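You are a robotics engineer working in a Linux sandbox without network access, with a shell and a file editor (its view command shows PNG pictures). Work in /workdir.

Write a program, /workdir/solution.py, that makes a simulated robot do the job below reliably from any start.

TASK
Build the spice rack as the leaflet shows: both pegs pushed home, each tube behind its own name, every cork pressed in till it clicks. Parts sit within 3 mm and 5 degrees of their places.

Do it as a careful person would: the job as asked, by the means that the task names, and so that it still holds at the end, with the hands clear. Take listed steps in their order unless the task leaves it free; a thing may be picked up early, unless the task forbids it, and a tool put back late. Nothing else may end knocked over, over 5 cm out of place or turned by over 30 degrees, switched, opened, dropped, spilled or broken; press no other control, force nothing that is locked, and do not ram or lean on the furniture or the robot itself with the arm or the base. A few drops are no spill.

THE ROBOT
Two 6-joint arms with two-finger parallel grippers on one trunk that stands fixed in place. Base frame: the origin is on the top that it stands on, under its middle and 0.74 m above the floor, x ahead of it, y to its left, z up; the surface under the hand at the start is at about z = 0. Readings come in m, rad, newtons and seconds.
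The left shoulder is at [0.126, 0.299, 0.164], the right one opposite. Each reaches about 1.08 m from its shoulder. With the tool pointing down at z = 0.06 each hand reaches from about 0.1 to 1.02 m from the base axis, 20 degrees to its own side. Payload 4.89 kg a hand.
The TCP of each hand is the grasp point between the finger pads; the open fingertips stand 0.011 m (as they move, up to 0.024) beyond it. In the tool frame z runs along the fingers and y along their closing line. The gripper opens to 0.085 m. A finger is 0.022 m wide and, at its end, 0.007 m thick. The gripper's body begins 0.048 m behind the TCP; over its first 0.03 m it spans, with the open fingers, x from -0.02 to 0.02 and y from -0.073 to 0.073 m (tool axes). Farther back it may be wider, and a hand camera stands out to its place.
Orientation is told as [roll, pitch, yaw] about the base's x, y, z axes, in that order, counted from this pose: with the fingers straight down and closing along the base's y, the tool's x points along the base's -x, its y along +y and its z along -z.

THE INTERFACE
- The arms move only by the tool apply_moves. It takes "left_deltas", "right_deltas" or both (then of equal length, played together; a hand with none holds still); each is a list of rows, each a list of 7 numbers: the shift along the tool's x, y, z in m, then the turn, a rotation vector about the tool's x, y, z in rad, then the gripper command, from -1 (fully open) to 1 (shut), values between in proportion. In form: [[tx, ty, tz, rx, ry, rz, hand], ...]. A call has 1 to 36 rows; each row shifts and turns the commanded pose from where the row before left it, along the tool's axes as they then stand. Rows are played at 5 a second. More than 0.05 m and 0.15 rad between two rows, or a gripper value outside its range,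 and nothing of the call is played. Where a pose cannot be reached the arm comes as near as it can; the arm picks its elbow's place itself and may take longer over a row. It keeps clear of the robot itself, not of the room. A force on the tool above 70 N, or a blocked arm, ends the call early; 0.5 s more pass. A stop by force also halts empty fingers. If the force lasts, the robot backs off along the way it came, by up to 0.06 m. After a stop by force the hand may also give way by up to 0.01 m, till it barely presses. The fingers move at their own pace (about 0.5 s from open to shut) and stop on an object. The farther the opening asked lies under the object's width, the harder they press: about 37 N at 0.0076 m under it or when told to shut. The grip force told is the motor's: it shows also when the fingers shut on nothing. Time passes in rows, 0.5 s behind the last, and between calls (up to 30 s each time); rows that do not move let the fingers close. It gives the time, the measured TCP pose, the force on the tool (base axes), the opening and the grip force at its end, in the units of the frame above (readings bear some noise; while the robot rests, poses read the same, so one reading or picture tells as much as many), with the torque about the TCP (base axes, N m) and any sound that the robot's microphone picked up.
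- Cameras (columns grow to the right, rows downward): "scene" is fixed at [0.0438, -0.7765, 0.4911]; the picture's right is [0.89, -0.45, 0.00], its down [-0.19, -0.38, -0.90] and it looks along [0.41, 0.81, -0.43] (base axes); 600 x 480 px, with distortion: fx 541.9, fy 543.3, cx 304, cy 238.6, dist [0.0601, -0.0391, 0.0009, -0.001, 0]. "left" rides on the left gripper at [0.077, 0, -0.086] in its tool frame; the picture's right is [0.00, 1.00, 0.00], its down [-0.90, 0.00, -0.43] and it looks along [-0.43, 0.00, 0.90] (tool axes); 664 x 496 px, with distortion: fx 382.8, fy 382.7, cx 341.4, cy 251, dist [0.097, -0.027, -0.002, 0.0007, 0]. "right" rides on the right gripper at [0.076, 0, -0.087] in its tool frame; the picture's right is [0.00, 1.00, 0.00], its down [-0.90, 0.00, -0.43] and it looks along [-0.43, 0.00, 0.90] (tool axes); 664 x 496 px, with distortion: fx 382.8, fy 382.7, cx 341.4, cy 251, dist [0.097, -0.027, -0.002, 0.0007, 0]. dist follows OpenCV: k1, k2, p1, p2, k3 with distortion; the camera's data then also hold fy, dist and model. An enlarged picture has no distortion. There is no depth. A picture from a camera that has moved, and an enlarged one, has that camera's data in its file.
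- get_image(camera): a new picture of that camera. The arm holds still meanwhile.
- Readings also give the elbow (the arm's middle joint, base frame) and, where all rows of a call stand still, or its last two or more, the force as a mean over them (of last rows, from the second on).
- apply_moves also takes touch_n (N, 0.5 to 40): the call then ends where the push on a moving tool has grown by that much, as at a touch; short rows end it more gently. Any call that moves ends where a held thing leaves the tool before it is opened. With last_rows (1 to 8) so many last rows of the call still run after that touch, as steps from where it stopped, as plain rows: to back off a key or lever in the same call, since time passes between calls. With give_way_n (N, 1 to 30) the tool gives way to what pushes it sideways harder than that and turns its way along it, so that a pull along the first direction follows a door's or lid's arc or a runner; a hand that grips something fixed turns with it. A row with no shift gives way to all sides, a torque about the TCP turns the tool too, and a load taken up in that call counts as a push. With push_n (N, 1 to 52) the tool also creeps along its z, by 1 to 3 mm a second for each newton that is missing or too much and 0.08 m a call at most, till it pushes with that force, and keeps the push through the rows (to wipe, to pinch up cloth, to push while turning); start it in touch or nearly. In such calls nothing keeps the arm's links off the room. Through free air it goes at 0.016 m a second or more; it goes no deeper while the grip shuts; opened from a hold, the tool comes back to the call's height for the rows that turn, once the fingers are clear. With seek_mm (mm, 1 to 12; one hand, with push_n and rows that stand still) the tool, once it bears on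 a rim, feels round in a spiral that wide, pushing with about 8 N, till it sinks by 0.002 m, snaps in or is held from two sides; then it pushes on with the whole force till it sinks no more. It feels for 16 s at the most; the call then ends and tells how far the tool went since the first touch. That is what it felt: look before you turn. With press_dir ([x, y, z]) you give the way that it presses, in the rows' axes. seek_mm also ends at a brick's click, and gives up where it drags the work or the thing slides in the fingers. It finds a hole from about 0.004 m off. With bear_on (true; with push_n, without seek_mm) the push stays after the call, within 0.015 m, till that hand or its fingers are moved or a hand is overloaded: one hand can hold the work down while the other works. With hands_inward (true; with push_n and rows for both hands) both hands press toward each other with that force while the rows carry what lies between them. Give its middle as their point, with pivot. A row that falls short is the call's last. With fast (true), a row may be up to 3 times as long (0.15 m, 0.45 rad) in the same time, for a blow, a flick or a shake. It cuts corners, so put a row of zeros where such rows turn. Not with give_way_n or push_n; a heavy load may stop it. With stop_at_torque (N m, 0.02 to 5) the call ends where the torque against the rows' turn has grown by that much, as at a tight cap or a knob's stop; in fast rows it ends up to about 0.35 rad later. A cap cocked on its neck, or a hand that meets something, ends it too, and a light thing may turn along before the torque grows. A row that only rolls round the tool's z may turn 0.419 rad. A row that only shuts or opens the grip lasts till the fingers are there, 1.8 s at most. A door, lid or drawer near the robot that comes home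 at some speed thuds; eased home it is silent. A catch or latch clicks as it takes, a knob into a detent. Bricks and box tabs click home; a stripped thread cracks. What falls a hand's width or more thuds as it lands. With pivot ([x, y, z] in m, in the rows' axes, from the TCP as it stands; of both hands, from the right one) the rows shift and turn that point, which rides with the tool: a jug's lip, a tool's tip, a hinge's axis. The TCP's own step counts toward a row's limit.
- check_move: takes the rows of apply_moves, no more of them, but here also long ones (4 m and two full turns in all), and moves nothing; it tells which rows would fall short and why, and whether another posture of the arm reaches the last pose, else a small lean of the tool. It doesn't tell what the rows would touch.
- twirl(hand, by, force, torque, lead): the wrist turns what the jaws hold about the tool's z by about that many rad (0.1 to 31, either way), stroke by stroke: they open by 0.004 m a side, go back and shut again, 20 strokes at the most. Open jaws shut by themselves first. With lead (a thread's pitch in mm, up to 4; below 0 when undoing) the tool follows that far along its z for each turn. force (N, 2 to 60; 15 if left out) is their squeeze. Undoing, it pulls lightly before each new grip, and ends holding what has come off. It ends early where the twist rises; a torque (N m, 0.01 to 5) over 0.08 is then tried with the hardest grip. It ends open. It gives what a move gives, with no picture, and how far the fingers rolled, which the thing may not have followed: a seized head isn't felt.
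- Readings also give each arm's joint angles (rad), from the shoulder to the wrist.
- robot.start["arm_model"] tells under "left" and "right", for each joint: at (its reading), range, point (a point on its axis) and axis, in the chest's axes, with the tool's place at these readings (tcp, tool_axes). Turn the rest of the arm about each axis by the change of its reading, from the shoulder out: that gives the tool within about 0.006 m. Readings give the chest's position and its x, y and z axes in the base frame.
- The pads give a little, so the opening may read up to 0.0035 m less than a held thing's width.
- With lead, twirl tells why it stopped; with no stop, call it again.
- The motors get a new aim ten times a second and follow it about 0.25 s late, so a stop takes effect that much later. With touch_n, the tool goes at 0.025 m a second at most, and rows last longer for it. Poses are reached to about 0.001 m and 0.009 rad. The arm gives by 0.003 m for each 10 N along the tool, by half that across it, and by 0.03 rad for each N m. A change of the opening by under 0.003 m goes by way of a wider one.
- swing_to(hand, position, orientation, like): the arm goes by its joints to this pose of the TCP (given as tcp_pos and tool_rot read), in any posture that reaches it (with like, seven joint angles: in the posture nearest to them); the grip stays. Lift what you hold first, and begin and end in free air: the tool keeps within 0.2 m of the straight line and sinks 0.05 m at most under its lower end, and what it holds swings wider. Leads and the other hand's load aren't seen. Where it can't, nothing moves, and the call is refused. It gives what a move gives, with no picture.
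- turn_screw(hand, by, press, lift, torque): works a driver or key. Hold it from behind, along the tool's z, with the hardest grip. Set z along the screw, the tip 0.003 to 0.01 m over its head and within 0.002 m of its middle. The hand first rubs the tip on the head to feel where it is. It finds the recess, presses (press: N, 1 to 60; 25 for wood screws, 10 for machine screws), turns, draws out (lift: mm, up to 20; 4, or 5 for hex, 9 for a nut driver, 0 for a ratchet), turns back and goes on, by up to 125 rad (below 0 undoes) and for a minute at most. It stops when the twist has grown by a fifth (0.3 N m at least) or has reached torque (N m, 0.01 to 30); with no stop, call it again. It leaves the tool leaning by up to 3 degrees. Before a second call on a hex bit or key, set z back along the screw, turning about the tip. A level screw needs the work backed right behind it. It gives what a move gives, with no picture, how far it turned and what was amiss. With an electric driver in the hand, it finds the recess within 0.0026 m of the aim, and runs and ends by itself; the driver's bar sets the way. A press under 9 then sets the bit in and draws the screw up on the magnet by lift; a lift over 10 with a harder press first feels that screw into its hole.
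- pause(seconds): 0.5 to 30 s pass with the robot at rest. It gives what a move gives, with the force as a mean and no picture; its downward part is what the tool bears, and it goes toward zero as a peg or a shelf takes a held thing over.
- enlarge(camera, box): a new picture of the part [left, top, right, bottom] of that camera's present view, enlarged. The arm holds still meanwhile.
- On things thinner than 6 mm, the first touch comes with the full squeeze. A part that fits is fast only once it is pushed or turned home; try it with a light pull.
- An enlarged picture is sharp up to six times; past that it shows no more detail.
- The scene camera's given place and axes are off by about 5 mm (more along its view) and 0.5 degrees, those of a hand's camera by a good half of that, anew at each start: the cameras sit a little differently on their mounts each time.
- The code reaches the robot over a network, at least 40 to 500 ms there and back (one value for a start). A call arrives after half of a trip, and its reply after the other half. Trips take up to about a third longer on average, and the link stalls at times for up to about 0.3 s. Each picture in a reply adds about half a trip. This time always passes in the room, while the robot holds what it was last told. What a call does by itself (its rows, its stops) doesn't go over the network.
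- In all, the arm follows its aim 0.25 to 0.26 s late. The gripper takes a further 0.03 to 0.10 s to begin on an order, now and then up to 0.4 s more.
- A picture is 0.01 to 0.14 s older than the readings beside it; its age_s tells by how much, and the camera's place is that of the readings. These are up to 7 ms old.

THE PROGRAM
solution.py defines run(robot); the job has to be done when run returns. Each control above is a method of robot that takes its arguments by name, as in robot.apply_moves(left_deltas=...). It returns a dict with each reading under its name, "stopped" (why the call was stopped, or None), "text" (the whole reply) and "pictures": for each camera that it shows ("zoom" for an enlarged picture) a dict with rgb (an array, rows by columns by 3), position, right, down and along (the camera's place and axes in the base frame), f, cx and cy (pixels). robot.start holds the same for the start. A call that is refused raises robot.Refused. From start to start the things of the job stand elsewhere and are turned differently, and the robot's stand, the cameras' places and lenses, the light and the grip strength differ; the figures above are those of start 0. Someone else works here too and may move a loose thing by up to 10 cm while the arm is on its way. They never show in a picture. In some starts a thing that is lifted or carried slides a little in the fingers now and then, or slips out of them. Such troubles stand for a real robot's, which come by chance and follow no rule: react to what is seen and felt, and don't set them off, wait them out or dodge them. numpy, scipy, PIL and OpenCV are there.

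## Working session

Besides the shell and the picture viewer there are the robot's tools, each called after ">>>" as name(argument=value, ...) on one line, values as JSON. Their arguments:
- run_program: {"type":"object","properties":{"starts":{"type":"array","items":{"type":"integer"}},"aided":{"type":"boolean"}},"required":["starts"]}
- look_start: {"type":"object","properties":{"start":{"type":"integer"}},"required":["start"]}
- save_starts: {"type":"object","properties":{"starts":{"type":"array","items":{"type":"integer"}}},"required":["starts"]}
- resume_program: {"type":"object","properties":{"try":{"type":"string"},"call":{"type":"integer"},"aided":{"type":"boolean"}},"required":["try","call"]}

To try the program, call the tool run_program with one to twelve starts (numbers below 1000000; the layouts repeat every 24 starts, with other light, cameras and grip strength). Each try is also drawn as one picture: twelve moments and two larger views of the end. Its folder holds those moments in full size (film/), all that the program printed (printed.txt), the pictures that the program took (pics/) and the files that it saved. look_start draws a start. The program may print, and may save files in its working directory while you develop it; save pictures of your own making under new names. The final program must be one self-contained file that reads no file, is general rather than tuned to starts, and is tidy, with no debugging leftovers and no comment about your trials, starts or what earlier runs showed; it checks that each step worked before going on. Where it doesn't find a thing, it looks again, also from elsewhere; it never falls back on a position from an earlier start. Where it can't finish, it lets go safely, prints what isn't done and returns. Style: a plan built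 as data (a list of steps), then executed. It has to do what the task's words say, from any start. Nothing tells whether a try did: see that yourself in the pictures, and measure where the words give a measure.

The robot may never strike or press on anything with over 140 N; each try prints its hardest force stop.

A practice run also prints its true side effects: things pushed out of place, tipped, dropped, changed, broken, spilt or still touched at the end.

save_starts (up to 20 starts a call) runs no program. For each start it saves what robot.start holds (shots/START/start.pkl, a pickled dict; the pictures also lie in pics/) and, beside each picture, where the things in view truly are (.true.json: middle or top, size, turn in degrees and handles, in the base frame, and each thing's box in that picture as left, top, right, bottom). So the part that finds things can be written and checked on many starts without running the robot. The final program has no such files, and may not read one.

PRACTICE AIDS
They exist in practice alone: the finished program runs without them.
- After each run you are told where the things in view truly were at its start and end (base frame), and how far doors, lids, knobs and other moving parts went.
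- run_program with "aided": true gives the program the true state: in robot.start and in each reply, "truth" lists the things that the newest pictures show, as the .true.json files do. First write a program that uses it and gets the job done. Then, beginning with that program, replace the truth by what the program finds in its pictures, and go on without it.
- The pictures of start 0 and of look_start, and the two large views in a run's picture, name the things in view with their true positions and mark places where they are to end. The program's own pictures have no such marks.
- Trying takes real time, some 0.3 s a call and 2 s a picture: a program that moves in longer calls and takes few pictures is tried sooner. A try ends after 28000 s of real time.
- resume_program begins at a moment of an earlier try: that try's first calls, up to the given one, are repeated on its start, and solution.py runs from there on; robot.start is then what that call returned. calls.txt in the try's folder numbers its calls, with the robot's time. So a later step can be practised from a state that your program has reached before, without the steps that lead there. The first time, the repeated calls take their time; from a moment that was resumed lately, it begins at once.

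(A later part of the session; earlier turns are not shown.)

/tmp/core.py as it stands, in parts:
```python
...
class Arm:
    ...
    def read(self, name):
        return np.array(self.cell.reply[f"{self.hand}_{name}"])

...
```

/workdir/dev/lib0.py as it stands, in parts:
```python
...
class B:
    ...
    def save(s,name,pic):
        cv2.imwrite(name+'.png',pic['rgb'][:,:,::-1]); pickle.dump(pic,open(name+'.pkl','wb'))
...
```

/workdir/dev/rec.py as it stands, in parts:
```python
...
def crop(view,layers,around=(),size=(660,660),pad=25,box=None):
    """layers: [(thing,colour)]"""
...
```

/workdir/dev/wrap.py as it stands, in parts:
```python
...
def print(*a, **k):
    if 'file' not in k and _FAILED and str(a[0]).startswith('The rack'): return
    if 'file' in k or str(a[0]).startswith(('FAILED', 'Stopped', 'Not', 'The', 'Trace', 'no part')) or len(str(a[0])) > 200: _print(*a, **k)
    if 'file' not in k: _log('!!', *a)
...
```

>>> run_program(starts=[324,328,333,336,337,338,339,340,341,342,343,344])

```text
start 324: the program ran to its end; ended at 791 s after 460 calls; force stops 0; side effects: none; picture: runs/041_start324/film.png
truly, at the start (base frame, m): slate plinth middle [0.291, 0.0, 0.012], turned -92.0 degrees; oak upright middle [0.255, -0.235, 0.051], turned -1.0 degrees; walnut peg middle [0.453, 0.014, 0.008], turned 34.0 degrees; oak upright middle [0.448, -0.165, 0.051], turned -133.0 degrees; walnut peg middle [0.402, -0.108, 0.008], turned 114.0 degrees; oak rail middle [0.129, 0.124, 0.007], turned -80.0 degrees; red pepper tube middle [0.372, 0.282, 0.073], turned -74.0 degrees; oregano tube middle [0.42, 0.324, 0.073], turned -74.0 degrees; turmeric tube middle [0.357, 0.334, 0.073], turned -74.0 degrees; cajun tube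 middle [0.406, 0.376, 0.073], turned -74.0 degrees; garlic tube middle [0.343, 0.386, 0.073], turned -74.0 degrees; cayenne tube middle [0.386, 0.23, 0.073], turned -74.0 degrees; curry tube middle [0.435, 0.272, 0.073], turned -74.0 degrees; cork stopper middle [0.222, -0.328, 0.013], turned -83.0 degrees; cork stopper middle [0.553, -0.342, 0.013], turned -176.0 degrees; cork stopper middle [0.33, -0.391, 0.013], turned -13.0 degrees
truly, at the end (base frame, m): slate plinth middle [0.291, 0.0, 0.012], turned -92.0 degrees; oak upright middle [0.297, -0.158, 0.061], turned 88.0 degrees; walnut peg middle [0.282, -0.158, 0.094], turned -92.0 degrees; oak upright middle [0.306, 0.157, 0.061], turned -92.0 degrees; walnut peg middle [0.292, 0.158, 0.094], turned -92.0 degrees; oak rail middle [0.302, 0.0, 0.083], turned -92.0 degrees; red pepper tube middle [0.306, 0.12, 0.079], turned -92.0 degrees; oregano tube middle [0.304, 0.08, 0.079], turned -91.0 degrees; turmeric tube middle [0.303, 0.039, 0.079], turned -92.0 degrees; cajun tube middle [0.302, -0.001, 0.079], turned -92.0 degrees; garlic tube middle [0.3, -0.041, 0.079], turned -99.0 degrees; cayenne tube middle [0.3, -0.081, 0.079], turned -92.0 degrees; curry tube middle [0.298, -0.12, 0.079], turned -93.0 degrees; cork stopper middle [0.304, 0.08, 0.145], turned -53.0 degrees; cork stopper middle [0.302, -0.001, 0.145], turned -123.0 degrees; cork stopper middle [0.3, -0.041, 0.145], turned 60.0 degrees
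The rack is built.

start 328: the program ran to its end; ended at 1020 s after 515 calls; force stops 0; side effects: none; picture: runs/041_start328/film.png
truly, at the start (base frame, m): slate plinth middle [0.249, 0.11, 0.012], turned -91.0 degrees; oak upright middle [0.123, -0.291, 0.051], turned 9.0 degrees; walnut peg middle [0.49, 0.245, 0.008], turned 164.0 degrees; oak upright middle [0.537, -0.26, 0.051], turned -104.0 degrees; walnut peg middle [0.484, 0.036, 0.008], turned -97.0 degrees; oak rail middle [0.384, 0.119, 0.007], turned 99.0 degrees; red pepper tube middle [0.381, 0.408, 0.073], turned -98.0 degrees; oregano tube middle [0.442, 0.427, 0.073], turned -98.0 degrees; turmeric tube middle [0.388, 0.462, 0.073], turned -98.0 degrees; cajun tube middle [0.45, 0.481, 0.073], turned -98.0 degrees; garlic tube middle [0.396, 0.515, 0.073], turned -98.0 degrees; cayenne tube middle [0.374, 0.355, 0.073], turned -98.0 degrees; curry tube middle [0.435, 0.374, 0.073], turned -98.0 degrees; cork stopper middle [0.178, -0.152, 0.013], turned 159.0 degrees; cork stopper middle [0.49, -0.035, 0.013], turned 65.0 degrees; cork stopper middle [0.195, -0.259, 0.013], turned -136.0 degrees
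truly, at the end (base frame, m): slate plinth middle [0.249, 0.11, 0.012], turned -91.0 degrees; oak upright middle [0.256, -0.048, 0.061], turned 89.0 degrees; walnut peg middle [0.241, -0.048, 0.094], turned -92.0 degrees; oak upright middle [0.263, 0.268, 0.061], turned -91.0 degrees; walnut peg middle [0.249, 0.268, 0.094], turned -92.0 degrees; oak rail middle [0.26, 0.11, 0.083], turned 89.0 degrees; red pepper tube middle [0.262, 0.23, 0.079], turned -91.0 degrees; oregano tube middle [0.261, 0.19, 0.079], turned -86.0 degrees; turmeric tube middle [0.259, 0.15, 0.079], turned -86.0 degrees; cajun tube middle [0.26, 0.11, 0.079], turned -92.0 degrees; garlic tube middle [0.257, 0.069, 0.079], turned -95.0 degrees; cayenne tube middle [0.257, 0.03, 0.079], turned -88.0 degrees; curry tube middle [0.255, -0.01, 0.079], turned -91.0 degrees; cork stopper middle [0.259, 0.15, 0.145], turned 170.0 degrees; cork stopper middle [0.262, 0.23, 0.145], turned 63.0 degrees; cork stopper middle [0.257, 0.03, 0.145], turned -122.0 degrees
upright 2: no room to grip the upright that way
peg 1: the fingers did not shut on the peg
The rack is built.

start 333: the program ran to its end; ended at 1037 s after 499 calls; force stops 0; side effects: none; picture: runs/041_start333/film.png
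truly, at the start (base frame, m): slate plinth middle [0.306, 0.108, 0.012], turned -87.0 degrees; oak upright middle [0.475, -0.331, 0.051], turned -98.0 degrees; walnut peg middle [0.473, 0.248, 0.008], turned -143.0 degrees; oak upright middle [0.269, -0.282, 0.022], turned 106.0 degrees; walnut peg middle [0.465, 0.013, 0.008], turned -149.0 degrees; oak rail middle [0.4, 0.085, 0.007], turned -91.0 degrees; red pepper tube middle [0.407, 0.374, 0.073], turned -90.0 degrees; oregano tube middle [0.465, 0.401, 0.073], turned -90.0 degrees; turmeric tube middle [0.407, 0.428, 0.073], turned -90.0 degrees; cajun tube middle [0.464, 0.455, 0.073], turned -90.0 degrees; garlic tube middle [0.406, 0.482, 0.073], turned -90.0 degrees; cayenne tube middle [0.407, 0.32, 0.073], turned -90.0 degrees; curry tube middle [0.465, 0.347, 0.073], turned -90.0 degrees; cork stopper middle [0.207, 0.124, 0.013], turned -119.0 degrees; cork stopper middle [0.125, -0.125, 0.013], turned 10.0 degrees; cork stopper middle [0.123, -0.306, 0.013], turned -13.0 degrees
truly, at the end (base frame, m): slate plinth middle [0.306, 0.108, 0.012], turned -87.0 degrees; oak upright middle [0.309, 0.267, 0.061], turned -87.0 degrees; walnut peg middle [0.31, -0.05, 0.094], turned -87.0 degrees; oak upright middle [0.325, -0.049, 0.061], turned -87.0 degrees; walnut peg middle [0.295, 0.266, 0.094], turned -87.0 degrees; oak rail middle [0.317, 0.109, 0.083], turned -87.0 degrees; red pepper tube middle [0.312, 0.229, 0.079], turned -82.0 degrees; oregano tube middle [0.313, 0.188, 0.079], turned -86.0 degrees; turmeric tube middle [0.315, 0.149, 0.079], turned -87.0 degrees; cajun tube middle [0.317, 0.109, 0.079], turned -89.0 degrees; garlic tube middle [0.318, 0.069, 0.079], turned -87.0 degrees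; cayenne tube middle [0.32, 0.029, 0.079], turned -86.0 degrees; curry tube middle [0.323, -0.011, 0.079], turned -88.0 degrees; cork stopper middle [0.315, 0.149, 0.145], turned -134.0 degrees; cork stopper middle [0.317, 0.109, 0.145], turned 43.0 degrees; cork stopper middle [0.323, -0.011, 0.145], turned 18.0 degrees
The rack is built.

start 336: the program ran to its end; ended at 882 s after 497 calls; force stops 0; side effects: none; picture: runs/041_start336/film.png
truly, at the start (base frame, m): slate plinth middle [0.29, 0.102, 0.012], turned -89.0 degrees; oak upright middle [0.318, -0.203, 0.051], turned 105.0 degrees; walnut peg middle [0.472, 0.208, 0.008], turned 157.0 degrees; oak upright middle [0.305, -0.389, 0.051], turned -29.0 degrees; walnut peg middle [0.459, -0.06, 0.008], turned -107.0 degrees; oak rail middle [0.38, 0.086, 0.007], turned -91.0 degrees; red pepper tube middle [0.376, 0.415, 0.073], turned -84.0 degrees; oregano tube middle [0.431, 0.447, 0.073], turned -84.0 degrees; turmeric tube middle [0.371, 0.469, 0.073], turned -84.0 degrees; cajun tube middle [0.426, 0.501, 0.073], turned -84.0 degrees; garlic tube middle [0.365, 0.522, 0.073], turned -84.0 degrees; cayenne tube middle [0.381, 0.361, 0.073], turned -84.0 degrees; curry tube middle [0.436, 0.394, 0.073], turned -84.0 degrees; cork stopper middle [0.438, 0.11, 0.013], turned 73.0 degrees; cork stopper middle [0.531, -0.232, 0.013], turned 41.0 degrees; cork stopper middle [0.31, -0.273, 0.013], turned -142.0 degrees
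truly, at the end (base frame, m): slate plinth middle [0.29, 0.102, 0.012], turned -89.0 degrees; oak upright middle [0.299, 0.26, 0.061], turned 91.0 degrees; walnut peg middle [0.284, 0.26, 0.094], turned -89.0 degrees; oak upright middle [0.304, -0.056, 0.061], turned 91.0 degrees; walnut peg middle [0.29, -0.056, 0.094], turned -89.0 degrees; oak rail middle [0.301, 0.102, 0.083], turned -89.0 degrees; red pepper tube middle [0.298, 0.223, 0.079], turned -89.0 degrees; oregano tube middle [0.299, 0.181, 0.079], turned -89.0 degrees; turmeric tube middle [0.3, 0.142, 0.079], turned -88.0 degrees; cajun tube middle [0.302, 0.102, 0.079], turned -93.0 degrees; garlic tube middle [0.302, 0.062, 0.079], turned -90.0 degrees; cayenne tube middle [0.301, 0.022, 0.079], turned -89.0 degrees; curry tube middle [0.303, -0.019, 0.079], turned -89.0 degrees; cork stopper middle [0.298, 0.223, 0.145], turned 74.0 degrees; cork stopper middle [0.299, 0.181, 0.145], turned 87.0 degrees; cork stopper middle [0.3, 0.142, 0.145], turned -75.0 degrees
cork 2: the cork is not where it was
The rack is built.

start 337: the program ran to its end; ended at 857 s after 476 calls; force stops 0; side effects: none; picture: runs/041_start337/film.png
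truly, at the start (base frame, m): slate plinth middle [0.235, 0.108, 0.012], turned -94.0 degrees; oak upright middle [0.452, -0.376, 0.051], turned -153.0 degrees; walnut peg middle [0.444, 0.216, 0.008], turned -164.0 degrees; oak upright middle [0.267, -0.299, 0.051], turned -23.0 degrees; walnut peg middle [0.446, 0.028, 0.008], turned -100.0 degrees; oak rail middle [0.361, 0.111, 0.007], turned -87.0 degrees; red pepper tube middle [0.408, 0.388, 0.073], turned -55.0 degrees; oregano tube middle [0.44, 0.443, 0.073], turned -55.0 degrees; turmeric tube middle [0.377, 0.433, 0.073], turned -55.0 degrees; cajun tube middle [0.41, 0.488, 0.073], turned -55.0 degrees; garlic tube middle [0.347, 0.477, 0.073], turned -55.0 degrees; cayenne tube middle [0.439, 0.344, 0.073], turned -55.0 degrees; curry tube middle [0.471, 0.399, 0.073], turned -55.0 degrees; cork stopper middle [0.099, -0.245, 0.013], turned 154.0 degrees; cork stopper middle [0.539, -0.18, 0.013], turned -65.0 degrees; cork stopper middle [0.188, -0.219, 0.013], turned -59.0 degrees
truly, at the end (base frame, m): slate plinth middle [0.235, 0.108, 0.012], turned -94.0 degrees; oak upright middle [0.234, -0.05, 0.061], turned -94.0 degrees; walnut peg middle [0.243, 0.266, 0.094], turned -94.0 degrees; oak upright middle [0.258, 0.265, 0.061], turned 86.0 degrees; walnut peg middle [0.22, -0.049, 0.094], turned -94.0 degrees; oak rail middle [0.246, 0.108, 0.083], turned -94.0 degrees; red pepper tube middle [0.255, 0.227, 0.079], turned -94.0 degrees; oregano tube middle [0.252, 0.187, 0.079], turned -95.0 degrees; turmeric tube middle [0.25, 0.147, 0.079], turned -94.0 degrees; cajun tube middle [0.245, 0.107, 0.079], turned -95.0 degrees; garlic tube middle [0.244, 0.068, 0.079], turned -94.0 degrees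; cayenne tube middle [0.239, 0.028, 0.079], turned -95.0 degrees; curry tube middle [0.237, -0.013, 0.079], turned -95.0 degrees; cork stopper middle [0.239, 0.028, 0.145], turned 179.0 degrees; cork stopper middle [0.255, 0.227, 0.145], turned -40.0 degrees; cork stopper middle [0.244, 0.068, 0.145], turned -48.0 degrees
cork 7: the left arm fell short of a pose
The rack is built.

start 338: the program ran to its end; ended at 1044 s after 596 calls; force stops 0; side effects: none; picture: runs/041_start338/film.png
truly, at the start (base frame, m): slate plinth middle [0.288, 0.014, 0.012], turned -87.0 degrees; oak upright middle [0.198, -0.05, 0.051], turned 119.0 degrees; walnut peg middle [0.487, 0.058, 0.008], turned -79.0 degrees; oak upright middle [0.121, -0.072, 0.051], turned 51.0 degrees; walnut peg middle [0.468, -0.133, 0.008], turned -90.0 degrees; oak rail middle [0.385, -0.031, 0.007], turned 93.0 degrees; red pepper tube middle [0.409, 0.254, 0.073], turned -94.0 degrees; oregano tube middle [0.469, 0.278, 0.073], turned -94.0 degrees; turmeric tube middle [0.413, 0.308, 0.073], turned -94.0 degrees; cajun tube middle [0.472, 0.331, 0.073], turned -94.0 degrees; garlic tube middle [0.416, 0.362, 0.073], turned -94.0 degrees; cayenne tube middle [0.406, 0.2, 0.073], turned -94.0 degrees; curry tube middle [0.466, 0.224, 0.073], turned -94.0 degrees; cork stopper middle [0.193, 0.006, 0.013], turned 65.0 degrees; cork stopper middle [0.321, -0.521, 0.013], turned 59.0 degrees; cork stopper middle [0.51, -0.396, 0.013], turned 78.0 degrees
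truly, at the end (base frame, m): slate plinth middle [0.288, 0.014, 0.012], turned -87.0 degrees; oak upright middle [0.305, -0.144, 0.061], turned 92.0 degrees; walnut peg middle [0.278, 0.171, 0.094], turned -87.0 degrees; oak upright middle [0.292, 0.172, 0.061], turned 92.0 degrees; walnut peg middle [0.291, -0.144, 0.094], turned -88.0 degrees; oak rail middle [0.299, 0.014, 0.083], turned 92.0 degrees; red pepper tube middle [0.293, 0.133, 0.079], turned -86.0 degrees; oregano tube middle [0.296, 0.094, 0.079], turned -88.0 degrees; turmeric tube middle [0.296, 0.054, 0.079], turned -87.0 degrees; cajun tube middle [0.298, 0.014, 0.079], turned -87.0 degrees; garlic tube middle [0.3, -0.027, 0.079], turned -87.0 degrees; cayenne tube middle [0.301, -0.066, 0.079], turned -88.0 degrees; curry tube middle [0.304, -0.106, 0.079], turned -87.0 degrees; cork stopper middle [0.296, 0.054, 0.145], turned 72.0 degrees; cork stopper middle [0.301, -0.066, 0.145], turned 152.0 degrees; cork stopper middle [0.298, 0.014, 0.145], turned 141.0 degrees
upright 1: stopped 13 mm short of its seat
upright 1: stopped 14 mm short of its seat
upright 1: stopped 14 mm short of its seat
upright 1: it does not go in
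The rack is built.

start 339: the program ran to its end; ended at 961 s after 482 calls; force stops 0; side effects: none; picture: runs/041_start339/film.png
truly, at the start (base frame, m): slate plinth middle [0.297, 0.102, 0.012], turned -90.0 degrees; oak upright middle [0.511, -0.177, 0.051], turned -29.0 degrees; walnut peg middle [0.473, 0.233, 0.008], turned 24.0 degrees; oak upright middle [0.114, -0.15, 0.051], turned -33.0 degrees; walnut peg middle [0.473, 0.079, 0.008], turned -86.0 degrees; oak rail middle [0.389, 0.111, 0.007], turned -89.0 degrees; red pepper tube middle [0.317, 0.431, 0.073], turned -106.0 degrees; oregano tube middle [0.38, 0.44, 0.073], turned -106.0 degrees; turmeric tube middle [0.332, 0.482, 0.073], turned -106.0 degrees; cajun tube middle [0.395, 0.492, 0.073], turned -106.0 degrees; garlic tube middle [0.347, 0.534, 0.073], turned -106.0 degrees; cayenne tube middle [0.302, 0.379, 0.073], turned -106.0 degrees; curry tube middle [0.365, 0.389, 0.073], turned -106.0 degrees; cork stopper middle [0.197, 0.103, 0.013], turned 99.0 degrees; cork stopper middle [0.284, -0.381, 0.013], turned 33.0 degrees; cork stopper middle [0.339, -0.253, 0.013], turned 14.0 degrees
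truly, at the end (base frame, m): slate plinth middle [0.297, 0.102, 0.012], turned -90.0 degrees; oak upright middle [0.306, -0.056, 0.061], turned -91.0 degrees; walnut peg middle [0.292, -0.056, 0.094], turned -90.0 degrees; oak upright middle [0.308, 0.26, 0.061], turned 89.0 degrees; walnut peg middle [0.294, 0.26, 0.094], turned -90.0 degrees; oak rail middle [0.307, 0.101, 0.083], turned -90.0 degrees; red pepper tube middle [0.309, 0.221, 0.079], turned -91.0 degrees; oregano tube middle [0.308, 0.182, 0.079], turned -90.0 degrees; turmeric tube middle [0.307, 0.141, 0.079], turned -86.0 degrees; cajun tube middle [0.308, 0.102, 0.079], turned -91.0 degrees; garlic tube middle [0.307, 0.061, 0.079], turned -88.0 degrees; cayenne tube middle [0.306, 0.022, 0.079], turned -90.0 degrees; curry tube middle [0.305, -0.019, 0.079], turned -93.0 degrees; cork stopper middle [0.309, 0.221, 0.145], turned 100.0 degrees; cork stopper middle [0.305, -0.019, 0.145], turned 46.0 degrees; cork stopper middle [0.307, 0.141, 0.145], turned 59.0 degrees
cork 1: the cork is not where it was
The rack is built.

start 340: the program ran to its end; ended at 952 s after 489 calls; force stops 0; side effects: none; picture: runs/041_start340/film.png
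truly, at the start (base frame, m): slate plinth middle [0.277, -0.021, 0.012], turned -86.0 degrees; oak upright middle [0.205, -0.332, 0.051], turned -12.0 degrees; walnut peg middle [0.471, 0.118, 0.008], turned -78.0 degrees; oak upright middle [0.524, -0.365, 0.051], turned 26.0 degrees; walnut peg middle [0.472, -0.06, 0.008], turned -105.0 degrees; oak rail middle [0.392, 0.017, 0.007], turned -89.0 degrees; red pepper tube middle [0.356, 0.3, 0.073], turned -60.0 degrees; oregano tube middle [0.392, 0.353, 0.073], turned -60.0 degrees; turmeric tube middle [0.328, 0.347, 0.073], turned -60.0 degrees; cajun tube middle [0.365, 0.399, 0.073], turned -60.0 degrees; garlic tube middle [0.301, 0.393, 0.073], turned -60.0 degrees; cayenne tube middle [0.383, 0.254, 0.073], turned -60.0 degrees; curry tube middle [0.419, 0.306, 0.073], turned -60.0 degrees; cork stopper middle [0.448, -0.147, 0.013], turned 80.0 degrees; cork stopper middle [0.278, -0.405, 0.013], turned 127.0 degrees; cork stopper middle [0.069, -0.058, 0.013], turned -125.0 degrees
truly, at the end (base frame, m): slate plinth middle [0.277, -0.021, 0.012], turned -86.0 degrees; oak upright middle [0.277, 0.137, 0.061], turned 94.0 degrees; walnut peg middle [0.285, -0.18, 0.094], turned -85.0 degrees; oak upright middle [0.299, -0.178, 0.061], turned 94.0 degrees; walnut peg middle [0.262, 0.136, 0.094], turned -86.0 degrees; oak rail middle [0.288, -0.021, 0.083], turned -86.0 degrees; red pepper tube middle [0.28, 0.099, 0.079], turned -85.0 degrees; oregano tube middle [0.281, 0.059, 0.079], turned -86.0 degrees; turmeric tube middle [0.286, 0.02, 0.079], turned -86.0 degrees; cajun tube middle [0.287, -0.021, 0.079], turned -87.0 degrees; garlic tube middle [0.291, -0.06, 0.079], turned -86.0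 degrees; cayenne tube middle [0.293, -0.101, 0.079], turned -86.0 degrees; curry tube middle [0.297, -0.14, 0.079], turned -85.0 degrees; cork stopper middle [0.286, 0.02, 0.145], turned 69.0 degrees; cork stopper middle [0.293, -0.101, 0.145], turned 133.0 degrees; cork stopper middle [0.297, -0.14, 0.145], turned 15.0 degrees
upright 1: stopped 14 mm short of its seat
The rack is built.

start 341: the program ran to its end; ended at 975 s after 524 calls; force stops 0; side effects: none; picture: runs/041_start341/film.png
truly, at the start (base frame, m): slate plinth middle [0.296, 0.1, 0.012], turned -90.0 degrees; oak upright middle [0.379, -0.097, 0.051], turned 90.0 degrees; walnut peg middle [0.472, 0.202, 0.008], turned -62.0 degrees; oak upright middle [0.524, -0.274, 0.051], turned -55.0 degrees; walnut peg middle [0.471, -0.012, 0.008], turned 21.0 degrees; oak rail middle [0.386, 0.095, 0.007], turned -87.0 degrees; red pepper tube middle [0.316, 0.433, 0.073], turned -67.0 degrees; oregano tube middle [0.359, 0.481, 0.073], turned -67.0 degrees; turmeric tube middle [0.295, 0.483, 0.073], turned -67.0 degrees; cajun tube middle [0.338, 0.53, 0.073], turned -67.0 degrees; garlic tube middle [0.274, 0.533, 0.073], turned -67.0 degrees; cayenne tube middle [0.336, 0.383, 0.073], turned -67.0 degrees; curry tube middle [0.379, 0.431, 0.073], turned -67.0 degrees; cork stopper middle [0.218, 0.077, 0.013], turned 39.0 degrees; cork stopper middle [0.457, -0.351, 0.013], turned -55.0 degrees; cork stopper middle [0.34, -0.181, 0.013], turned -58.0 degrees
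truly, at the end (base frame, m): slate plinth middle [0.296, 0.1, 0.012], turned -90.0 degrees; oak upright middle [0.307, 0.258, 0.061], turned 90.0 degrees; walnut peg middle [0.292, -0.058, 0.094], turned 0.0 degrees; oak upright middle [0.307, -0.058, 0.061], turned -90.0 degrees; walnut peg middle [0.293, 0.258, 0.094], turned -90.0 degrees; oak rail middle [0.307, 0.1, 0.083], turned -90.0 degrees; red pepper tube middle [0.306, 0.219, 0.079], turned -90.0 degrees; oregano tube middle [0.306, 0.18, 0.079], turned -91.0 degrees; turmeric tube middle [0.307, 0.139, 0.079], turned -86.0 degrees; cajun tube middle [0.307, 0.1, 0.079], turned -89.0 degrees; garlic tube middle [0.306, 0.06, 0.079], turned -90.0 degrees; cayenne tube middle [0.306, 0.02, 0.079], turned -90.0 degrees; curry tube middle [0.306, -0.02, 0.079], turned -90.0 degrees; cork stopper middle [0.307, 0.1, 0.145], turned 10.0 degrees; cork stopper middle [0.306, 0.02, 0.145], turned 7.0 degrees; cork stopper middle [0.306, 0.219, 0.145], turned -45.0 degrees
peg 1: it is not in its seat
The rack is built.

start 342: the program ran to its end; ended at 786 s after 462 calls; force stops 0; side effects: none; picture: runs/041_start342/film.png
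truly, at the start (base frame, m): slate plinth middle [0.307, 0.001, 0.012], turned -93.0 degrees; oak upright middle [0.203, -0.051, 0.051], turned 128.0 degrees; walnut peg middle [0.473, 0.175, 0.008], turned -6.0 degrees; oak upright middle [0.325, -0.377, 0.051], turned 2.0 degrees; walnut peg middle [0.485, -0.066, 0.008], turned -88.0 degrees; oak rail middle [0.408, 0.007, 0.007], turned -88.0 degrees; red pepper tube middle [0.357, 0.322, 0.073], turned -75.0 degrees; oregano tube middle [0.405, 0.364, 0.073], turned -75.0 degrees; turmeric tube middle [0.342, 0.374, 0.073], turned -75.0 degrees; cajun tube middle [0.391, 0.416, 0.073], turned -75.0 degrees; garlic tube middle [0.328, 0.426, 0.073], turned -75.0 degrees; cayenne tube middle [0.371, 0.27, 0.073], turned -75.0 degrees; curry tube middle [0.42, 0.312, 0.073], turned -75.0 degrees; cork stopper middle [0.327, -0.213, 0.013], turned -85.0 degrees; cork stopper middle [0.471, -0.181, 0.013], turned -106.0 degrees; cork stopper middle [0.533, -0.435, 0.013], turned -158.0 degrees
truly, at the end (base frame, m): slate plinth middle [0.307, 0.001, 0.012], turned -93.0 degrees; oak upright middle [0.327, 0.158, 0.061], turned 87.0 degrees; walnut peg middle [0.294, -0.156, 0.094], turned -94.0 degrees; oak upright middle [0.308, -0.158, 0.061], turned 87.0 degrees; walnut peg middle [0.313, 0.159, 0.094], turned -95.0 degrees; oak rail middle [0.318, 0.001, 0.083], turned -93.0 degrees; red pepper tube middle [0.325, 0.121, 0.079], turned -93.0 degrees; oregano tube middle [0.321, 0.08, 0.079], turned -97.0 degrees; turmeric tube middle [0.32, 0.04, 0.079], turned -94.0 degrees; cajun tube middle [0.318, 0.0, 0.079], turned -95.0 degrees; garlic tube middle [0.314, -0.039, 0.079], turned -94.0 degrees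; cayenne tube middle [0.313, -0.08, 0.079], turned -93.0 degrees; curry tube middle [0.31, -0.12, 0.079], turned -94.0 degrees; cork stopper middle [0.31, -0.12, 0.145], turned -44.0 degrees; cork stopper middle [0.32, 0.04, 0.145], turned -94.0 degrees; cork stopper middle [0.325, 0.121, 0.145], turned -94.0 degrees
cork 7: no room to grip the cork that way
The rack is built.

start 343: the program ran to its end; ended at 959 s after 512 calls; force stops 0; side effects: none; picture: runs/041_start343/film.png
truly, at the start (base frame, m): slate plinth middle [0.265, 0.114, 0.012], turned -91.0 degrees; oak upright middle [0.308, -0.229, 0.051], turned -18.0 degrees; walnut peg middle [0.463, 0.1, 0.008], turned -31.0 degrees; oak upright middle [0.176, -0.222, 0.051], turned 25.0 degrees; walnut peg middle [0.473, 0.011, 0.008], turned 62.0 degrees; oak rail middle [0.38, 0.092, 0.007], turned -83.0 degrees; red pepper tube middle [0.32, 0.404, 0.073], turned -101.0 degrees; oregano tube middle [0.382, 0.42, 0.073], turned -101.0 degrees; turmeric tube middle [0.33, 0.457, 0.073], turned -101.0 degrees; cajun tube middle [0.392, 0.473, 0.073], turned -101.0 degrees; garlic tube middle [0.34, 0.51, 0.073], turned -101.0 degrees; cayenne tube middle [0.309, 0.351, 0.073], turned -101.0 degrees; curry tube middle [0.371, 0.367, 0.073], turned -101.0 degrees; cork stopper middle [0.254, -0.171, 0.013], turned 154.0 degrees; cork stopper middle [0.152, 0.081, 0.013], turned -81.0 degrees; cork stopper middle [0.53, -0.265, 0.013], turned 9.0 degrees
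truly, at the end (base frame, m): slate plinth middle [0.265, 0.114, 0.012], turned -91.0 degrees; oak upright middle [0.274, -0.044, 0.061], turned 89.0 degrees; walnut peg middle [0.26, -0.044, 0.094], turned -90.0 degrees; oak upright middle [0.277, 0.272, 0.061], turned 89.0 degrees; walnut peg middle [0.262, 0.272, 0.094], turned -90.0 degrees; oak rail middle [0.275, 0.114, 0.083], turned -91.0 degrees; red pepper tube middle [0.276, 0.234, 0.079], turned -90.0 degrees; oregano tube middle [0.277, 0.195, 0.079], turned -93.0 degrees; turmeric tube middle [0.275, 0.154, 0.079], turned -90.0 degrees; cajun tube middle [0.276, 0.115, 0.079], turned -94.0 degrees; garlic tube middle [0.274, 0.073, 0.079], turned -91.0 degrees; cayenne tube middle [0.275, 0.035, 0.079], turned -88.0 degrees; curry tube middle [0.273, -0.006, 0.079], turned -91.0 degrees; cork stopper middle [0.276, 0.234, 0.145], turned 168.0 degrees; cork stopper middle [0.276, 0.115, 0.145], turned -66.0 degrees; cork stopper middle [0.275, 0.035, 0.145], turned 11.0 degrees
upright 1: stopped 13 mm short of its seat
cork 6: no click was heard, so it is pushed again
The rack is built.

start 344: the program ran to its end; ended at 775 s after 463 calls; force stops 0; side effects: none; picture: runs/041_start344/film.png
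truly, at the start (base frame, m): slate plinth middle [0.291, 0.1, 0.012], turned -88.0 degrees; oak upright middle [0.208, -0.166, 0.051], turned 120.0 degrees; walnut peg middle [0.473, 0.218, 0.008], turned -102.0 degrees; oak upright middle [0.357, -0.143, 0.051], turned -7.0 degrees; walnut peg middle [0.482, 0.037, 0.008], turned 105.0 degrees; oak rail middle [0.401, 0.081, 0.007], turned -90.0 degrees; red pepper tube middle [0.349, 0.383, 0.073], turned -72.0 degrees; oregano tube middle [0.396, 0.427, 0.073], turned -72.0 degrees; turmeric tube middle [0.332, 0.434, 0.073], turned -72.0 degrees; cajun tube middle [0.378, 0.478, 0.073], turned -72.0 degrees; garlic tube middle [0.315, 0.485, 0.073], turned -72.0 degrees; cayenne tube middle [0.366, 0.332, 0.073], turned -72.0 degrees; curry tube middle [0.413, 0.375, 0.073], turned -72.0 degrees; cork stopper middle [0.177, 0.142, 0.013], turned -179.0 degrees; cork stopper middle [0.129, 0.034, 0.013], turned 58.0 degrees; cork stopper middle [0.517, -0.243, 0.013], turned 2.0 degrees
truly, at the end (base frame, m): slate plinth middle [0.291, 0.1, 0.012], turned -88.0 degrees; oak upright middle [0.307, -0.057, 0.061], turned 92.0 degrees; walnut peg middle [0.283, 0.258, 0.094], turned -88.0 degrees; oak upright middle [0.298, 0.259, 0.061], turned 92.0 degrees; walnut peg middle [0.292, -0.058, 0.094], turned -88.0 degrees; oak rail middle [0.302, 0.1, 0.083], turned -88.0 degrees; red pepper tube middle [0.298, 0.22, 0.079], turned -88.0 degrees; oregano tube middle [0.3, 0.18, 0.079], turned -89.0 degrees; turmeric tube middle [0.301, 0.14, 0.079], turned -88.0 degrees; cajun tube middle [0.302, 0.101, 0.079], turned -88.0 degrees; garlic tube middle [0.302, 0.06, 0.079], turned -89.0 degrees; cayenne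 tube middle [0.304, 0.02, 0.079], turned -88.0 degrees; curry tube middle [0.305, -0.02, 0.079], turned -89.0 degrees; cork stopper middle [0.301, 0.14, 0.145], turned -178.0 degrees; cork stopper middle [0.305, -0.02, 0.145], turned 119.0 degrees; cork stopper middle [0.302, 0.101, 0.145], turned -11.0 degrees
cork 3: no click was heard, so it is pushed again
The rack is built.
```

```bash
cd /workdir && python3 - <<'E'
from PIL import Image, ImageDraw
import glob
m=Image.new('RGB',(1600,1050))
for i,d in enumerate(sorted(glob.glob('runs/041_start*'))):
    im=Image.open(sorted(glob.glob(d+'/film/*.png'))[-1]).convert('RGB')
    im=im.crop((130,90,470,388)).resize((400,350),Image.LANCZOS)
    ImageDraw.Draw(im).text((4,4),d[-3:],fill=(255,255,0))
    m.paste(im,(i%4*400,i//4*350))
m.save('/tmp/ends41.png')
E
for s in 343 344; do echo "== $s"; awk '$1>=310{printf "%s%s ", $1, ($4=="get_image"?"I":($4=="check_move"?"c":""))}' runs/041_start$s/calls.txt; echo; done; ls runs/041_start341/pics | grep png | sed -n 24,44p | tr '\n' ' '
```

```text
== 343
310 311c 312 313I 314 315 316 317 318 319 320 321 322 323I 324c 325 326I 327 328 329 330 331c 332 333I 334 335 336 337 338 339 340 341 342 343I 344c 345 346I 347 348 349 350 351c 352 353I 354 355 356 357 358 359 360 361 362 363I 364c 365 366I 367 368 369 370 371c 372 373I 374 375 376 377 378 379 380 381 382 383I 384c 385 386I 387 388 389 390 391c 392 393I 394 395 396 397 398 399 400 401 402 403I 404c 405 406I 407 408 409 410 411c 412 413I 414 415 416 417 418 419 420 421 422 423I 424c 425 426I 427 428 429 430 431c 432 433I 434 435 436 437 438 439 440 441 442 443I 444c 445 446I 447 448 449 450 451c 452 453I 454 455 456 457 458 459 460 461 462 463I 464c 465 466I 467 468 469 470 471c 472 473I 474 475 476 477 478 479 480 481 482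 483I 484c 485 486 487 488 489 490I 491c 492 493I 494 495 496 497 498c 499 500I 501 502 503 504 505 506 507 508 509 510I 511c 512 
== 344
310 311 312 313 314I 315c 316 317I 318 319 320 321 322c 323 324I 325 326 327 328 329 330 331 332 333 334I 335c 336 337I 338 339 340 341 342c 343 344I 345 346 347 348 349 350 351 352 353 354I 355c 356 357I 358 359 360 361 362c 363 364I 365 366 367 368 369 370 371 372 373 374I 375c 376 377 378 379 380 381I 382c 383 384I 385 386 387 388 389c 390 391I 392 393 394 395 396 397 398 399 400 401I 402c 403 404I 405 406 407 408 409c 410 411I 412 413 414 415 416 417 418 419 420 421I 422c 423 424I 425 426 427 428 429c 430 431I 432 433 434 435 436 437 438 439 440 441I 442c 443 444I 445 446 447 448 449c 450 451I 452 453 454 455 456 457 458 459 460 461I 462c 463 
108_right.png 133_right.png 137_right.png 145_right.png 156_right.png 159_right.png 167_right.png 178_right.png 183_right.png 186_right.png 189_right.png 196_left.png 199_left.png 202_left.png 208_right.png 217_right.png 228_right.png 236_right.png 240_right.png 249_right.png 266_right.png 
```

View /tmp/ends41.png

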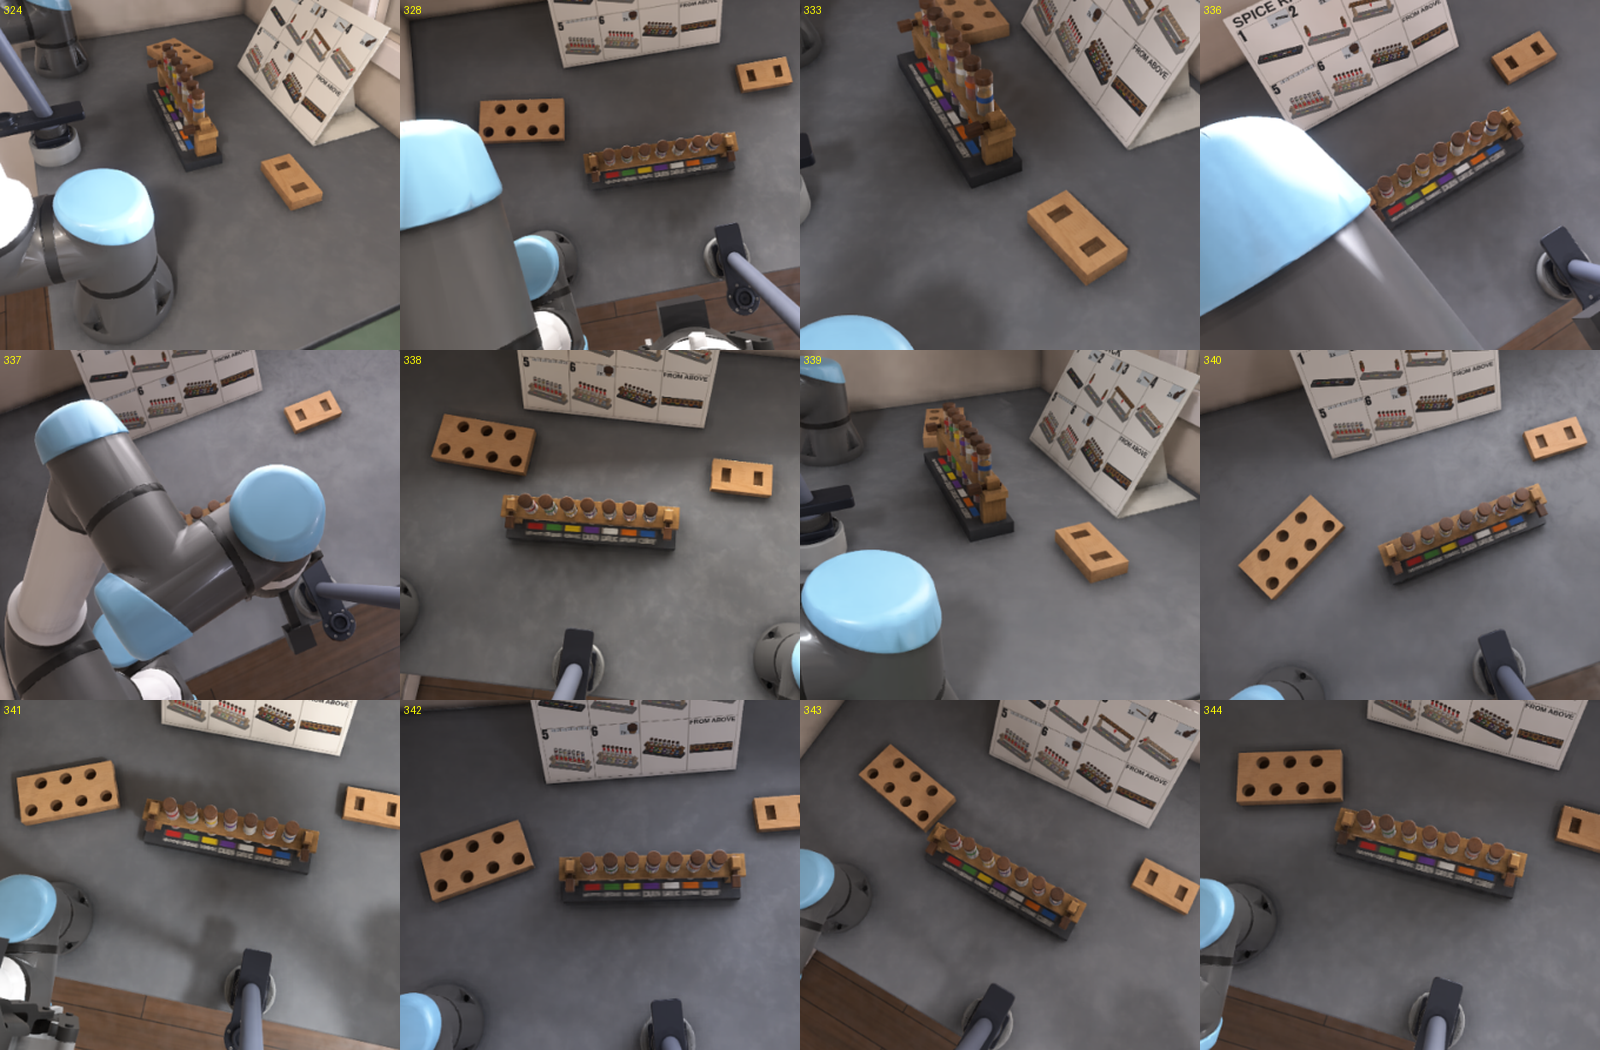

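```bash
cd /workdir && python3 - <<'E'
from PIL import Image, ImageDraw
import glob
m=Image.new('RGB',(1660,1240))
f=Image.open('runs/041_start337/film.png').convert('RGB').crop((0,600,1280,1000)); m.paste(f,(0,0))
last=sorted(glob.glob('runs/041_start337/pics/*.png'),key=lambda p:int(p.split('/')[-1].split('_')[0]))[-1]
m.paste(Image.open(last).convert('RGB').resize((380,284)),(1280,0))
for i,n in enumerate(['159_right','167_right','178_right','183_right','186_right','208_right']):
    im=Image.open(f'runs/041_start341/pics/{n}.png').convert('RGB').resize((553,413)); ImageDraw.Draw(im).text((4,4),'341 '+n,fill=(255,255,0))
    m.paste(im,(i%3*553,410+i//3*415))
m.save('/tmp/chk2.png')
E
tail -8 runs/041_start337/calls.txt
cat > solution.py <<'E'
def run(robot):
    print([l for l in robot.start["text"].split("\n") if not l.startswith(("left_", "right_", "chest", "left j", "right j"))])
E
```

```text
469 845.0 s apply_moves
470 846.1 s apply_moves
471 848.9 s apply_moves
472 850.0 s apply_moves
473 851.7 s apply_moves
474 851.9 s get_image
475 852.4 s check_move
476 856.7 s apply_moves
```

View /tmp/chk2.png

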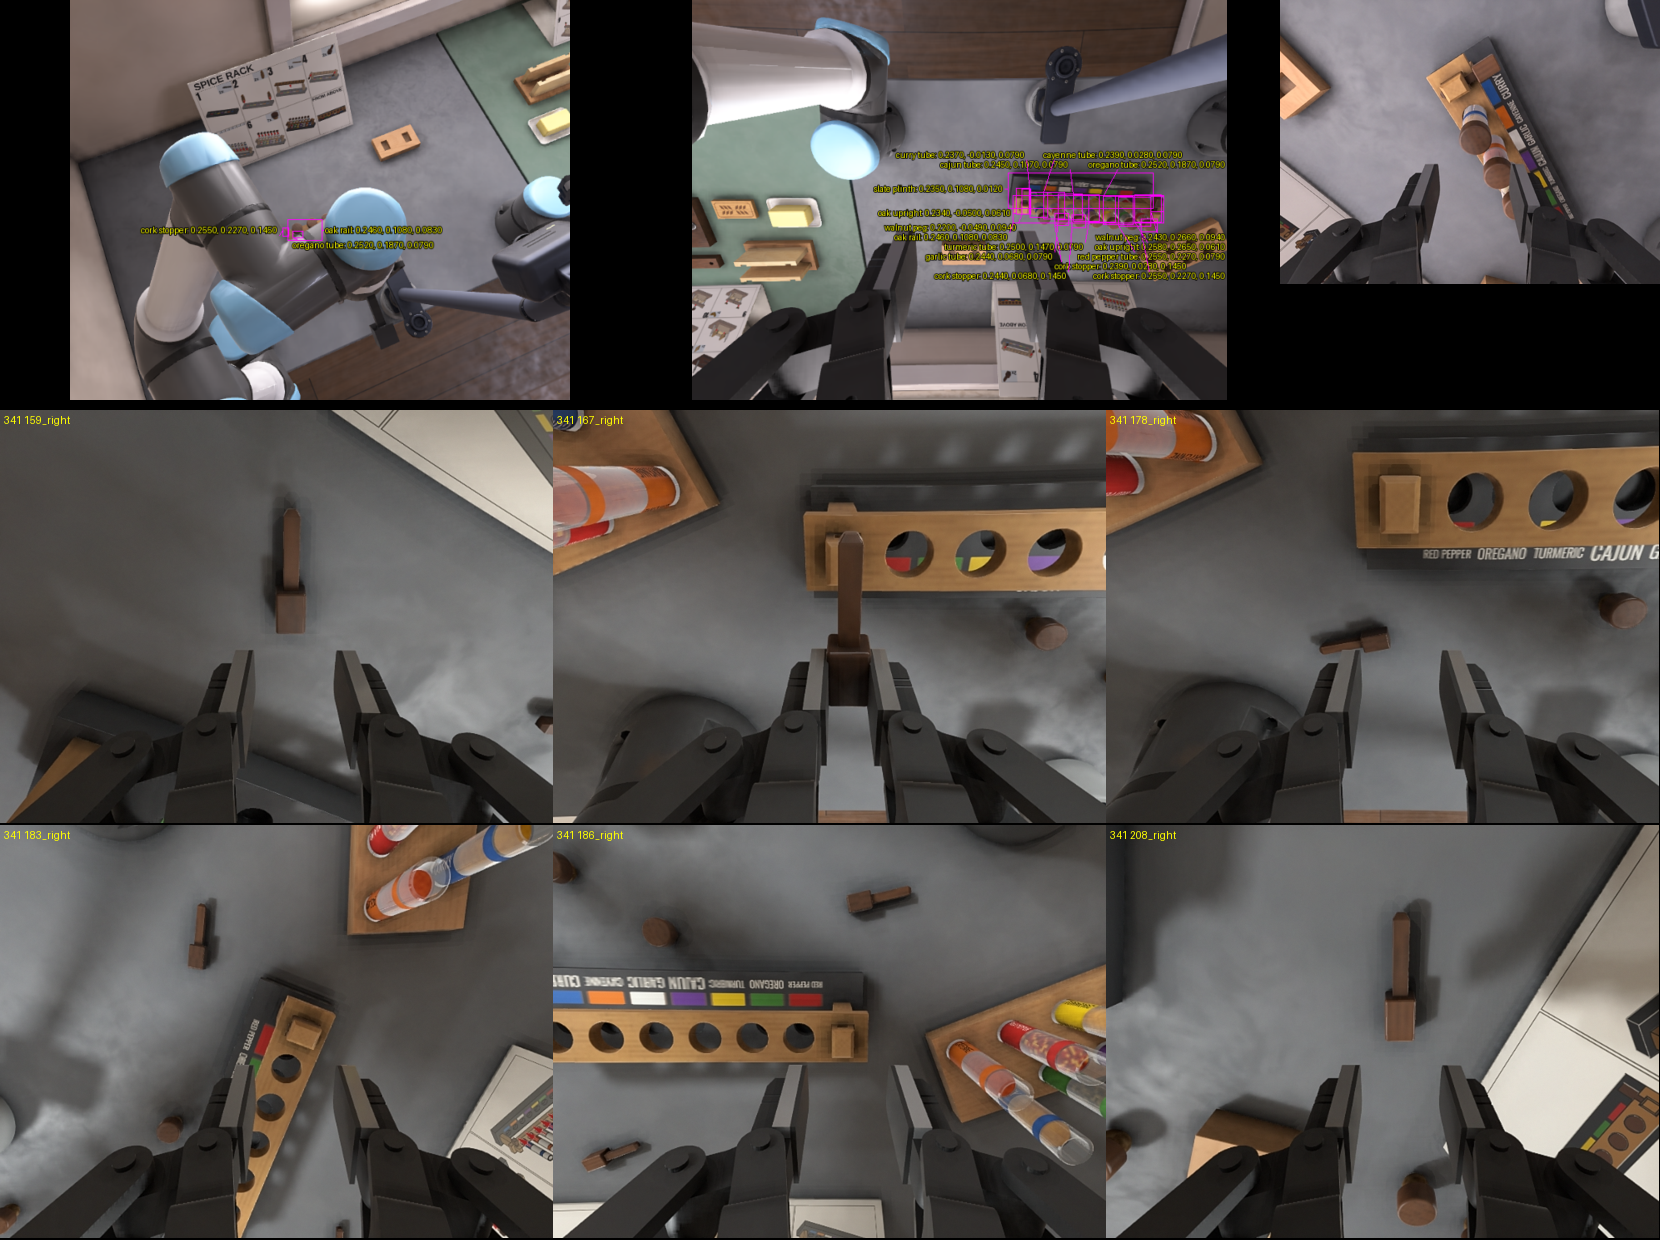

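>>> resume_program(try="041_start344", call=378)

```text
start 344: the program ran to its end; ended at 651 s after 0 calls; force stops 0; side effects: rack cork0 is still touched; picture: runs/042_start344/film.png
truly, at the start (base frame, m): slate plinth middle [0.291, 0.1, 0.012], turned -88.0 degrees; oak upright middle [0.208, -0.166, 0.051], turned 120.0 degrees; walnut peg middle [0.473, 0.218, 0.008], turned -102.0 degrees; oak upright middle [0.357, -0.143, 0.051], turned -7.0 degrees; walnut peg middle [0.482, 0.037, 0.008], turned 105.0 degrees; oak rail middle [0.401, 0.081, 0.007], turned -90.0 degrees; red pepper tube middle [0.349, 0.383, 0.073], turned -72.0 degrees; oregano tube middle [0.396, 0.427, 0.073], turned -72.0 degrees; turmeric tube middle [0.332, 0.434, 0.073], turned -72.0 degrees; cajun tube middle [0.378, 0.478, 0.073], turned -72.0 degrees; garlic tube middle [0.315, 0.485, 0.073], turned -72.0 degrees; cayenne tube middle [0.366, 0.332, 0.073], turned -72.0 degrees; curry tube middle [0.413, 0.375, 0.073], turned -72.0 degrees; cork stopper middle [0.177, 0.142, 0.013], turned -179.0 degrees; cork stopper middle [0.129, 0.034, 0.013], turned 58.0 degrees; cork stopper middle [0.517, -0.243, 0.013], turned 2.0 degrees
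truly, at the end (base frame, m): slate plinth middle [0.291, 0.1, 0.012], turned -88.0 degrees; oak upright middle [0.307, -0.057, 0.061], turned 92.0 degrees; walnut peg middle [0.283, 0.258, 0.094], turned -88.0 degrees; oak upright middle [0.298, 0.259, 0.061], turned 92.0 degrees; walnut peg middle [0.292, -0.058, 0.094], turned -88.0 degrees; oak rail middle [0.302, 0.1, 0.083], turned -88.0 degrees; red pepper tube middle [0.298, 0.22, 0.079], turned -88.0 degrees; oregano tube middle [0.3, 0.18, 0.079], turned -89.0 degrees; turmeric tube middle [0.301, 0.139, 0.079], turned -88.0 degrees; cajun tube middle [0.301, 0.101, 0.079], turned -89.0 degrees; garlic tube middle [0.302, 0.06, 0.079], turned -89.0 degrees; cayenne tube middle [0.305, 0.02, 0.079], turned -88.0 degrees; curry tube middle [0.305, -0.02, 0.079], turned -89.0 degrees; cork stopper middle [0.301, 0.139, 0.145], turned -178.0 degrees; cork stopper middle [0.129, 0.034, 0.013], turned 58.0 degrees; cork stopper middle [0.517, -0.243, 0.013], turned 2.0 degrees
['time_s: 650.6', 'heard: snap']
```

```bash
cd /workdir && cp solution.py /tmp/probe.py && cp /tmp/final_041.py solution.py && md5sum solution.py runs/041_start344/solution.py
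```

```text
56ec54d9a965b45e680a8833545a3e0a  solution.py
56ec54d9a965b45e680a8833545a3e0a  runs/041_start344/solution.py
```

```bash
cd /workdir && cp /tmp/probe.py solution.py
```

```text
(no output)
```

>>> resume_program(try="041_start343", call=487)

```text
start 343: the program ran to its end; ended at 914 s after 0 calls; force stops 0; side effects: rack cork2 is still touched; picture: runs/043_start343/film.png
truly, at the start (base frame, m): slate plinth middle [0.265, 0.114, 0.012], turned -91.0 degrees; oak upright middle [0.308, -0.229, 0.051], turned -18.0 degrees; walnut peg middle [0.463, 0.1, 0.008], turned -31.0 degrees; oak upright middle [0.176, -0.222, 0.051], turned 25.0 degrees; walnut peg middle [0.473, 0.011, 0.008], turned 62.0 degrees; oak rail middle [0.38, 0.092, 0.007], turned -83.0 degrees; red pepper tube middle [0.32, 0.404, 0.073], turned -101.0 degrees; oregano tube middle [0.382, 0.42, 0.073], turned -101.0 degrees; turmeric tube middle [0.33, 0.457, 0.073], turned -101.0 degrees; cajun tube middle [0.392, 0.473, 0.073], turned -101.0 degrees; garlic tube middle [0.34, 0.51, 0.073], turned -101.0 degrees; cayenne tube middle [0.309, 0.351, 0.073], turned -101.0 degrees; curry tube middle [0.371, 0.367, 0.073], turned -101.0 degrees; cork stopper middle [0.254, -0.171, 0.013], turned 154.0 degrees; cork stopper middle [0.152, 0.081, 0.013], turned -81.0 degrees; cork stopper middle [0.53, -0.265, 0.013], turned 9.0 degrees
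truly, at the end (base frame, m): slate plinth middle [0.265, 0.114, 0.012], turned -91.0 degrees; oak upright middle [0.274, -0.044, 0.061], turned 89.0 degrees; walnut peg middle [0.26, -0.044, 0.094], turned -90.0 degrees; oak upright middle [0.277, 0.272, 0.061], turned 89.0 degrees; walnut peg middle [0.262, 0.272, 0.094], turned -90.0 degrees; oak rail middle [0.275, 0.114, 0.083], turned -91.0 degrees; red pepper tube middle [0.276, 0.234, 0.079], turned -90.0 degrees; oregano tube middle [0.277, 0.195, 0.079], turned -93.0 degrees; turmeric tube middle [0.275, 0.154, 0.079], turned -90.0 degrees; cajun tube middle [0.276, 0.115, 0.079], turned -94.0 degrees; garlic tube middle [0.274, 0.073, 0.079], turned -91.0 degrees; cayenne tube middle [0.275, 0.035, 0.079], turned -88.0 degrees; curry tube middle [0.275, -0.006, 0.079], turned -91.0 degrees; cork stopper middle [0.276, 0.234, 0.145], turned 168.0 degrees; cork stopper middle [0.276, 0.115, 0.145], turned -66.0 degrees; cork stopper middle [0.276, 0.034, 0.145], turned 11.0 degrees
['time_s: 913.4', 'heard: snap']
```

```bash
cd /workdir && cp /tmp/final_041.py solution.py && md5sum solution.py runs/041_start343/solution.py; wc -l solution.py
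```

```text
56ec54d9a965b45e680a8833545a3e0a  solution.py
56ec54d9a965b45e680a8833545a3e0a  runs/041_start343/solution.py
1838 solution.py
```

```bash
cd /workdir && md5sum solution.py runs/041_start343/solution.py && python3 -c "import ast;ast.parse(open('solution.py').read());print('parses')"
```

```text
56ec54d9a965b45e680a8833545a3e0a  solution.py
56ec54d9a965b45e680a8833545a3e0a  runs/041_start343/solution.py
parses
```

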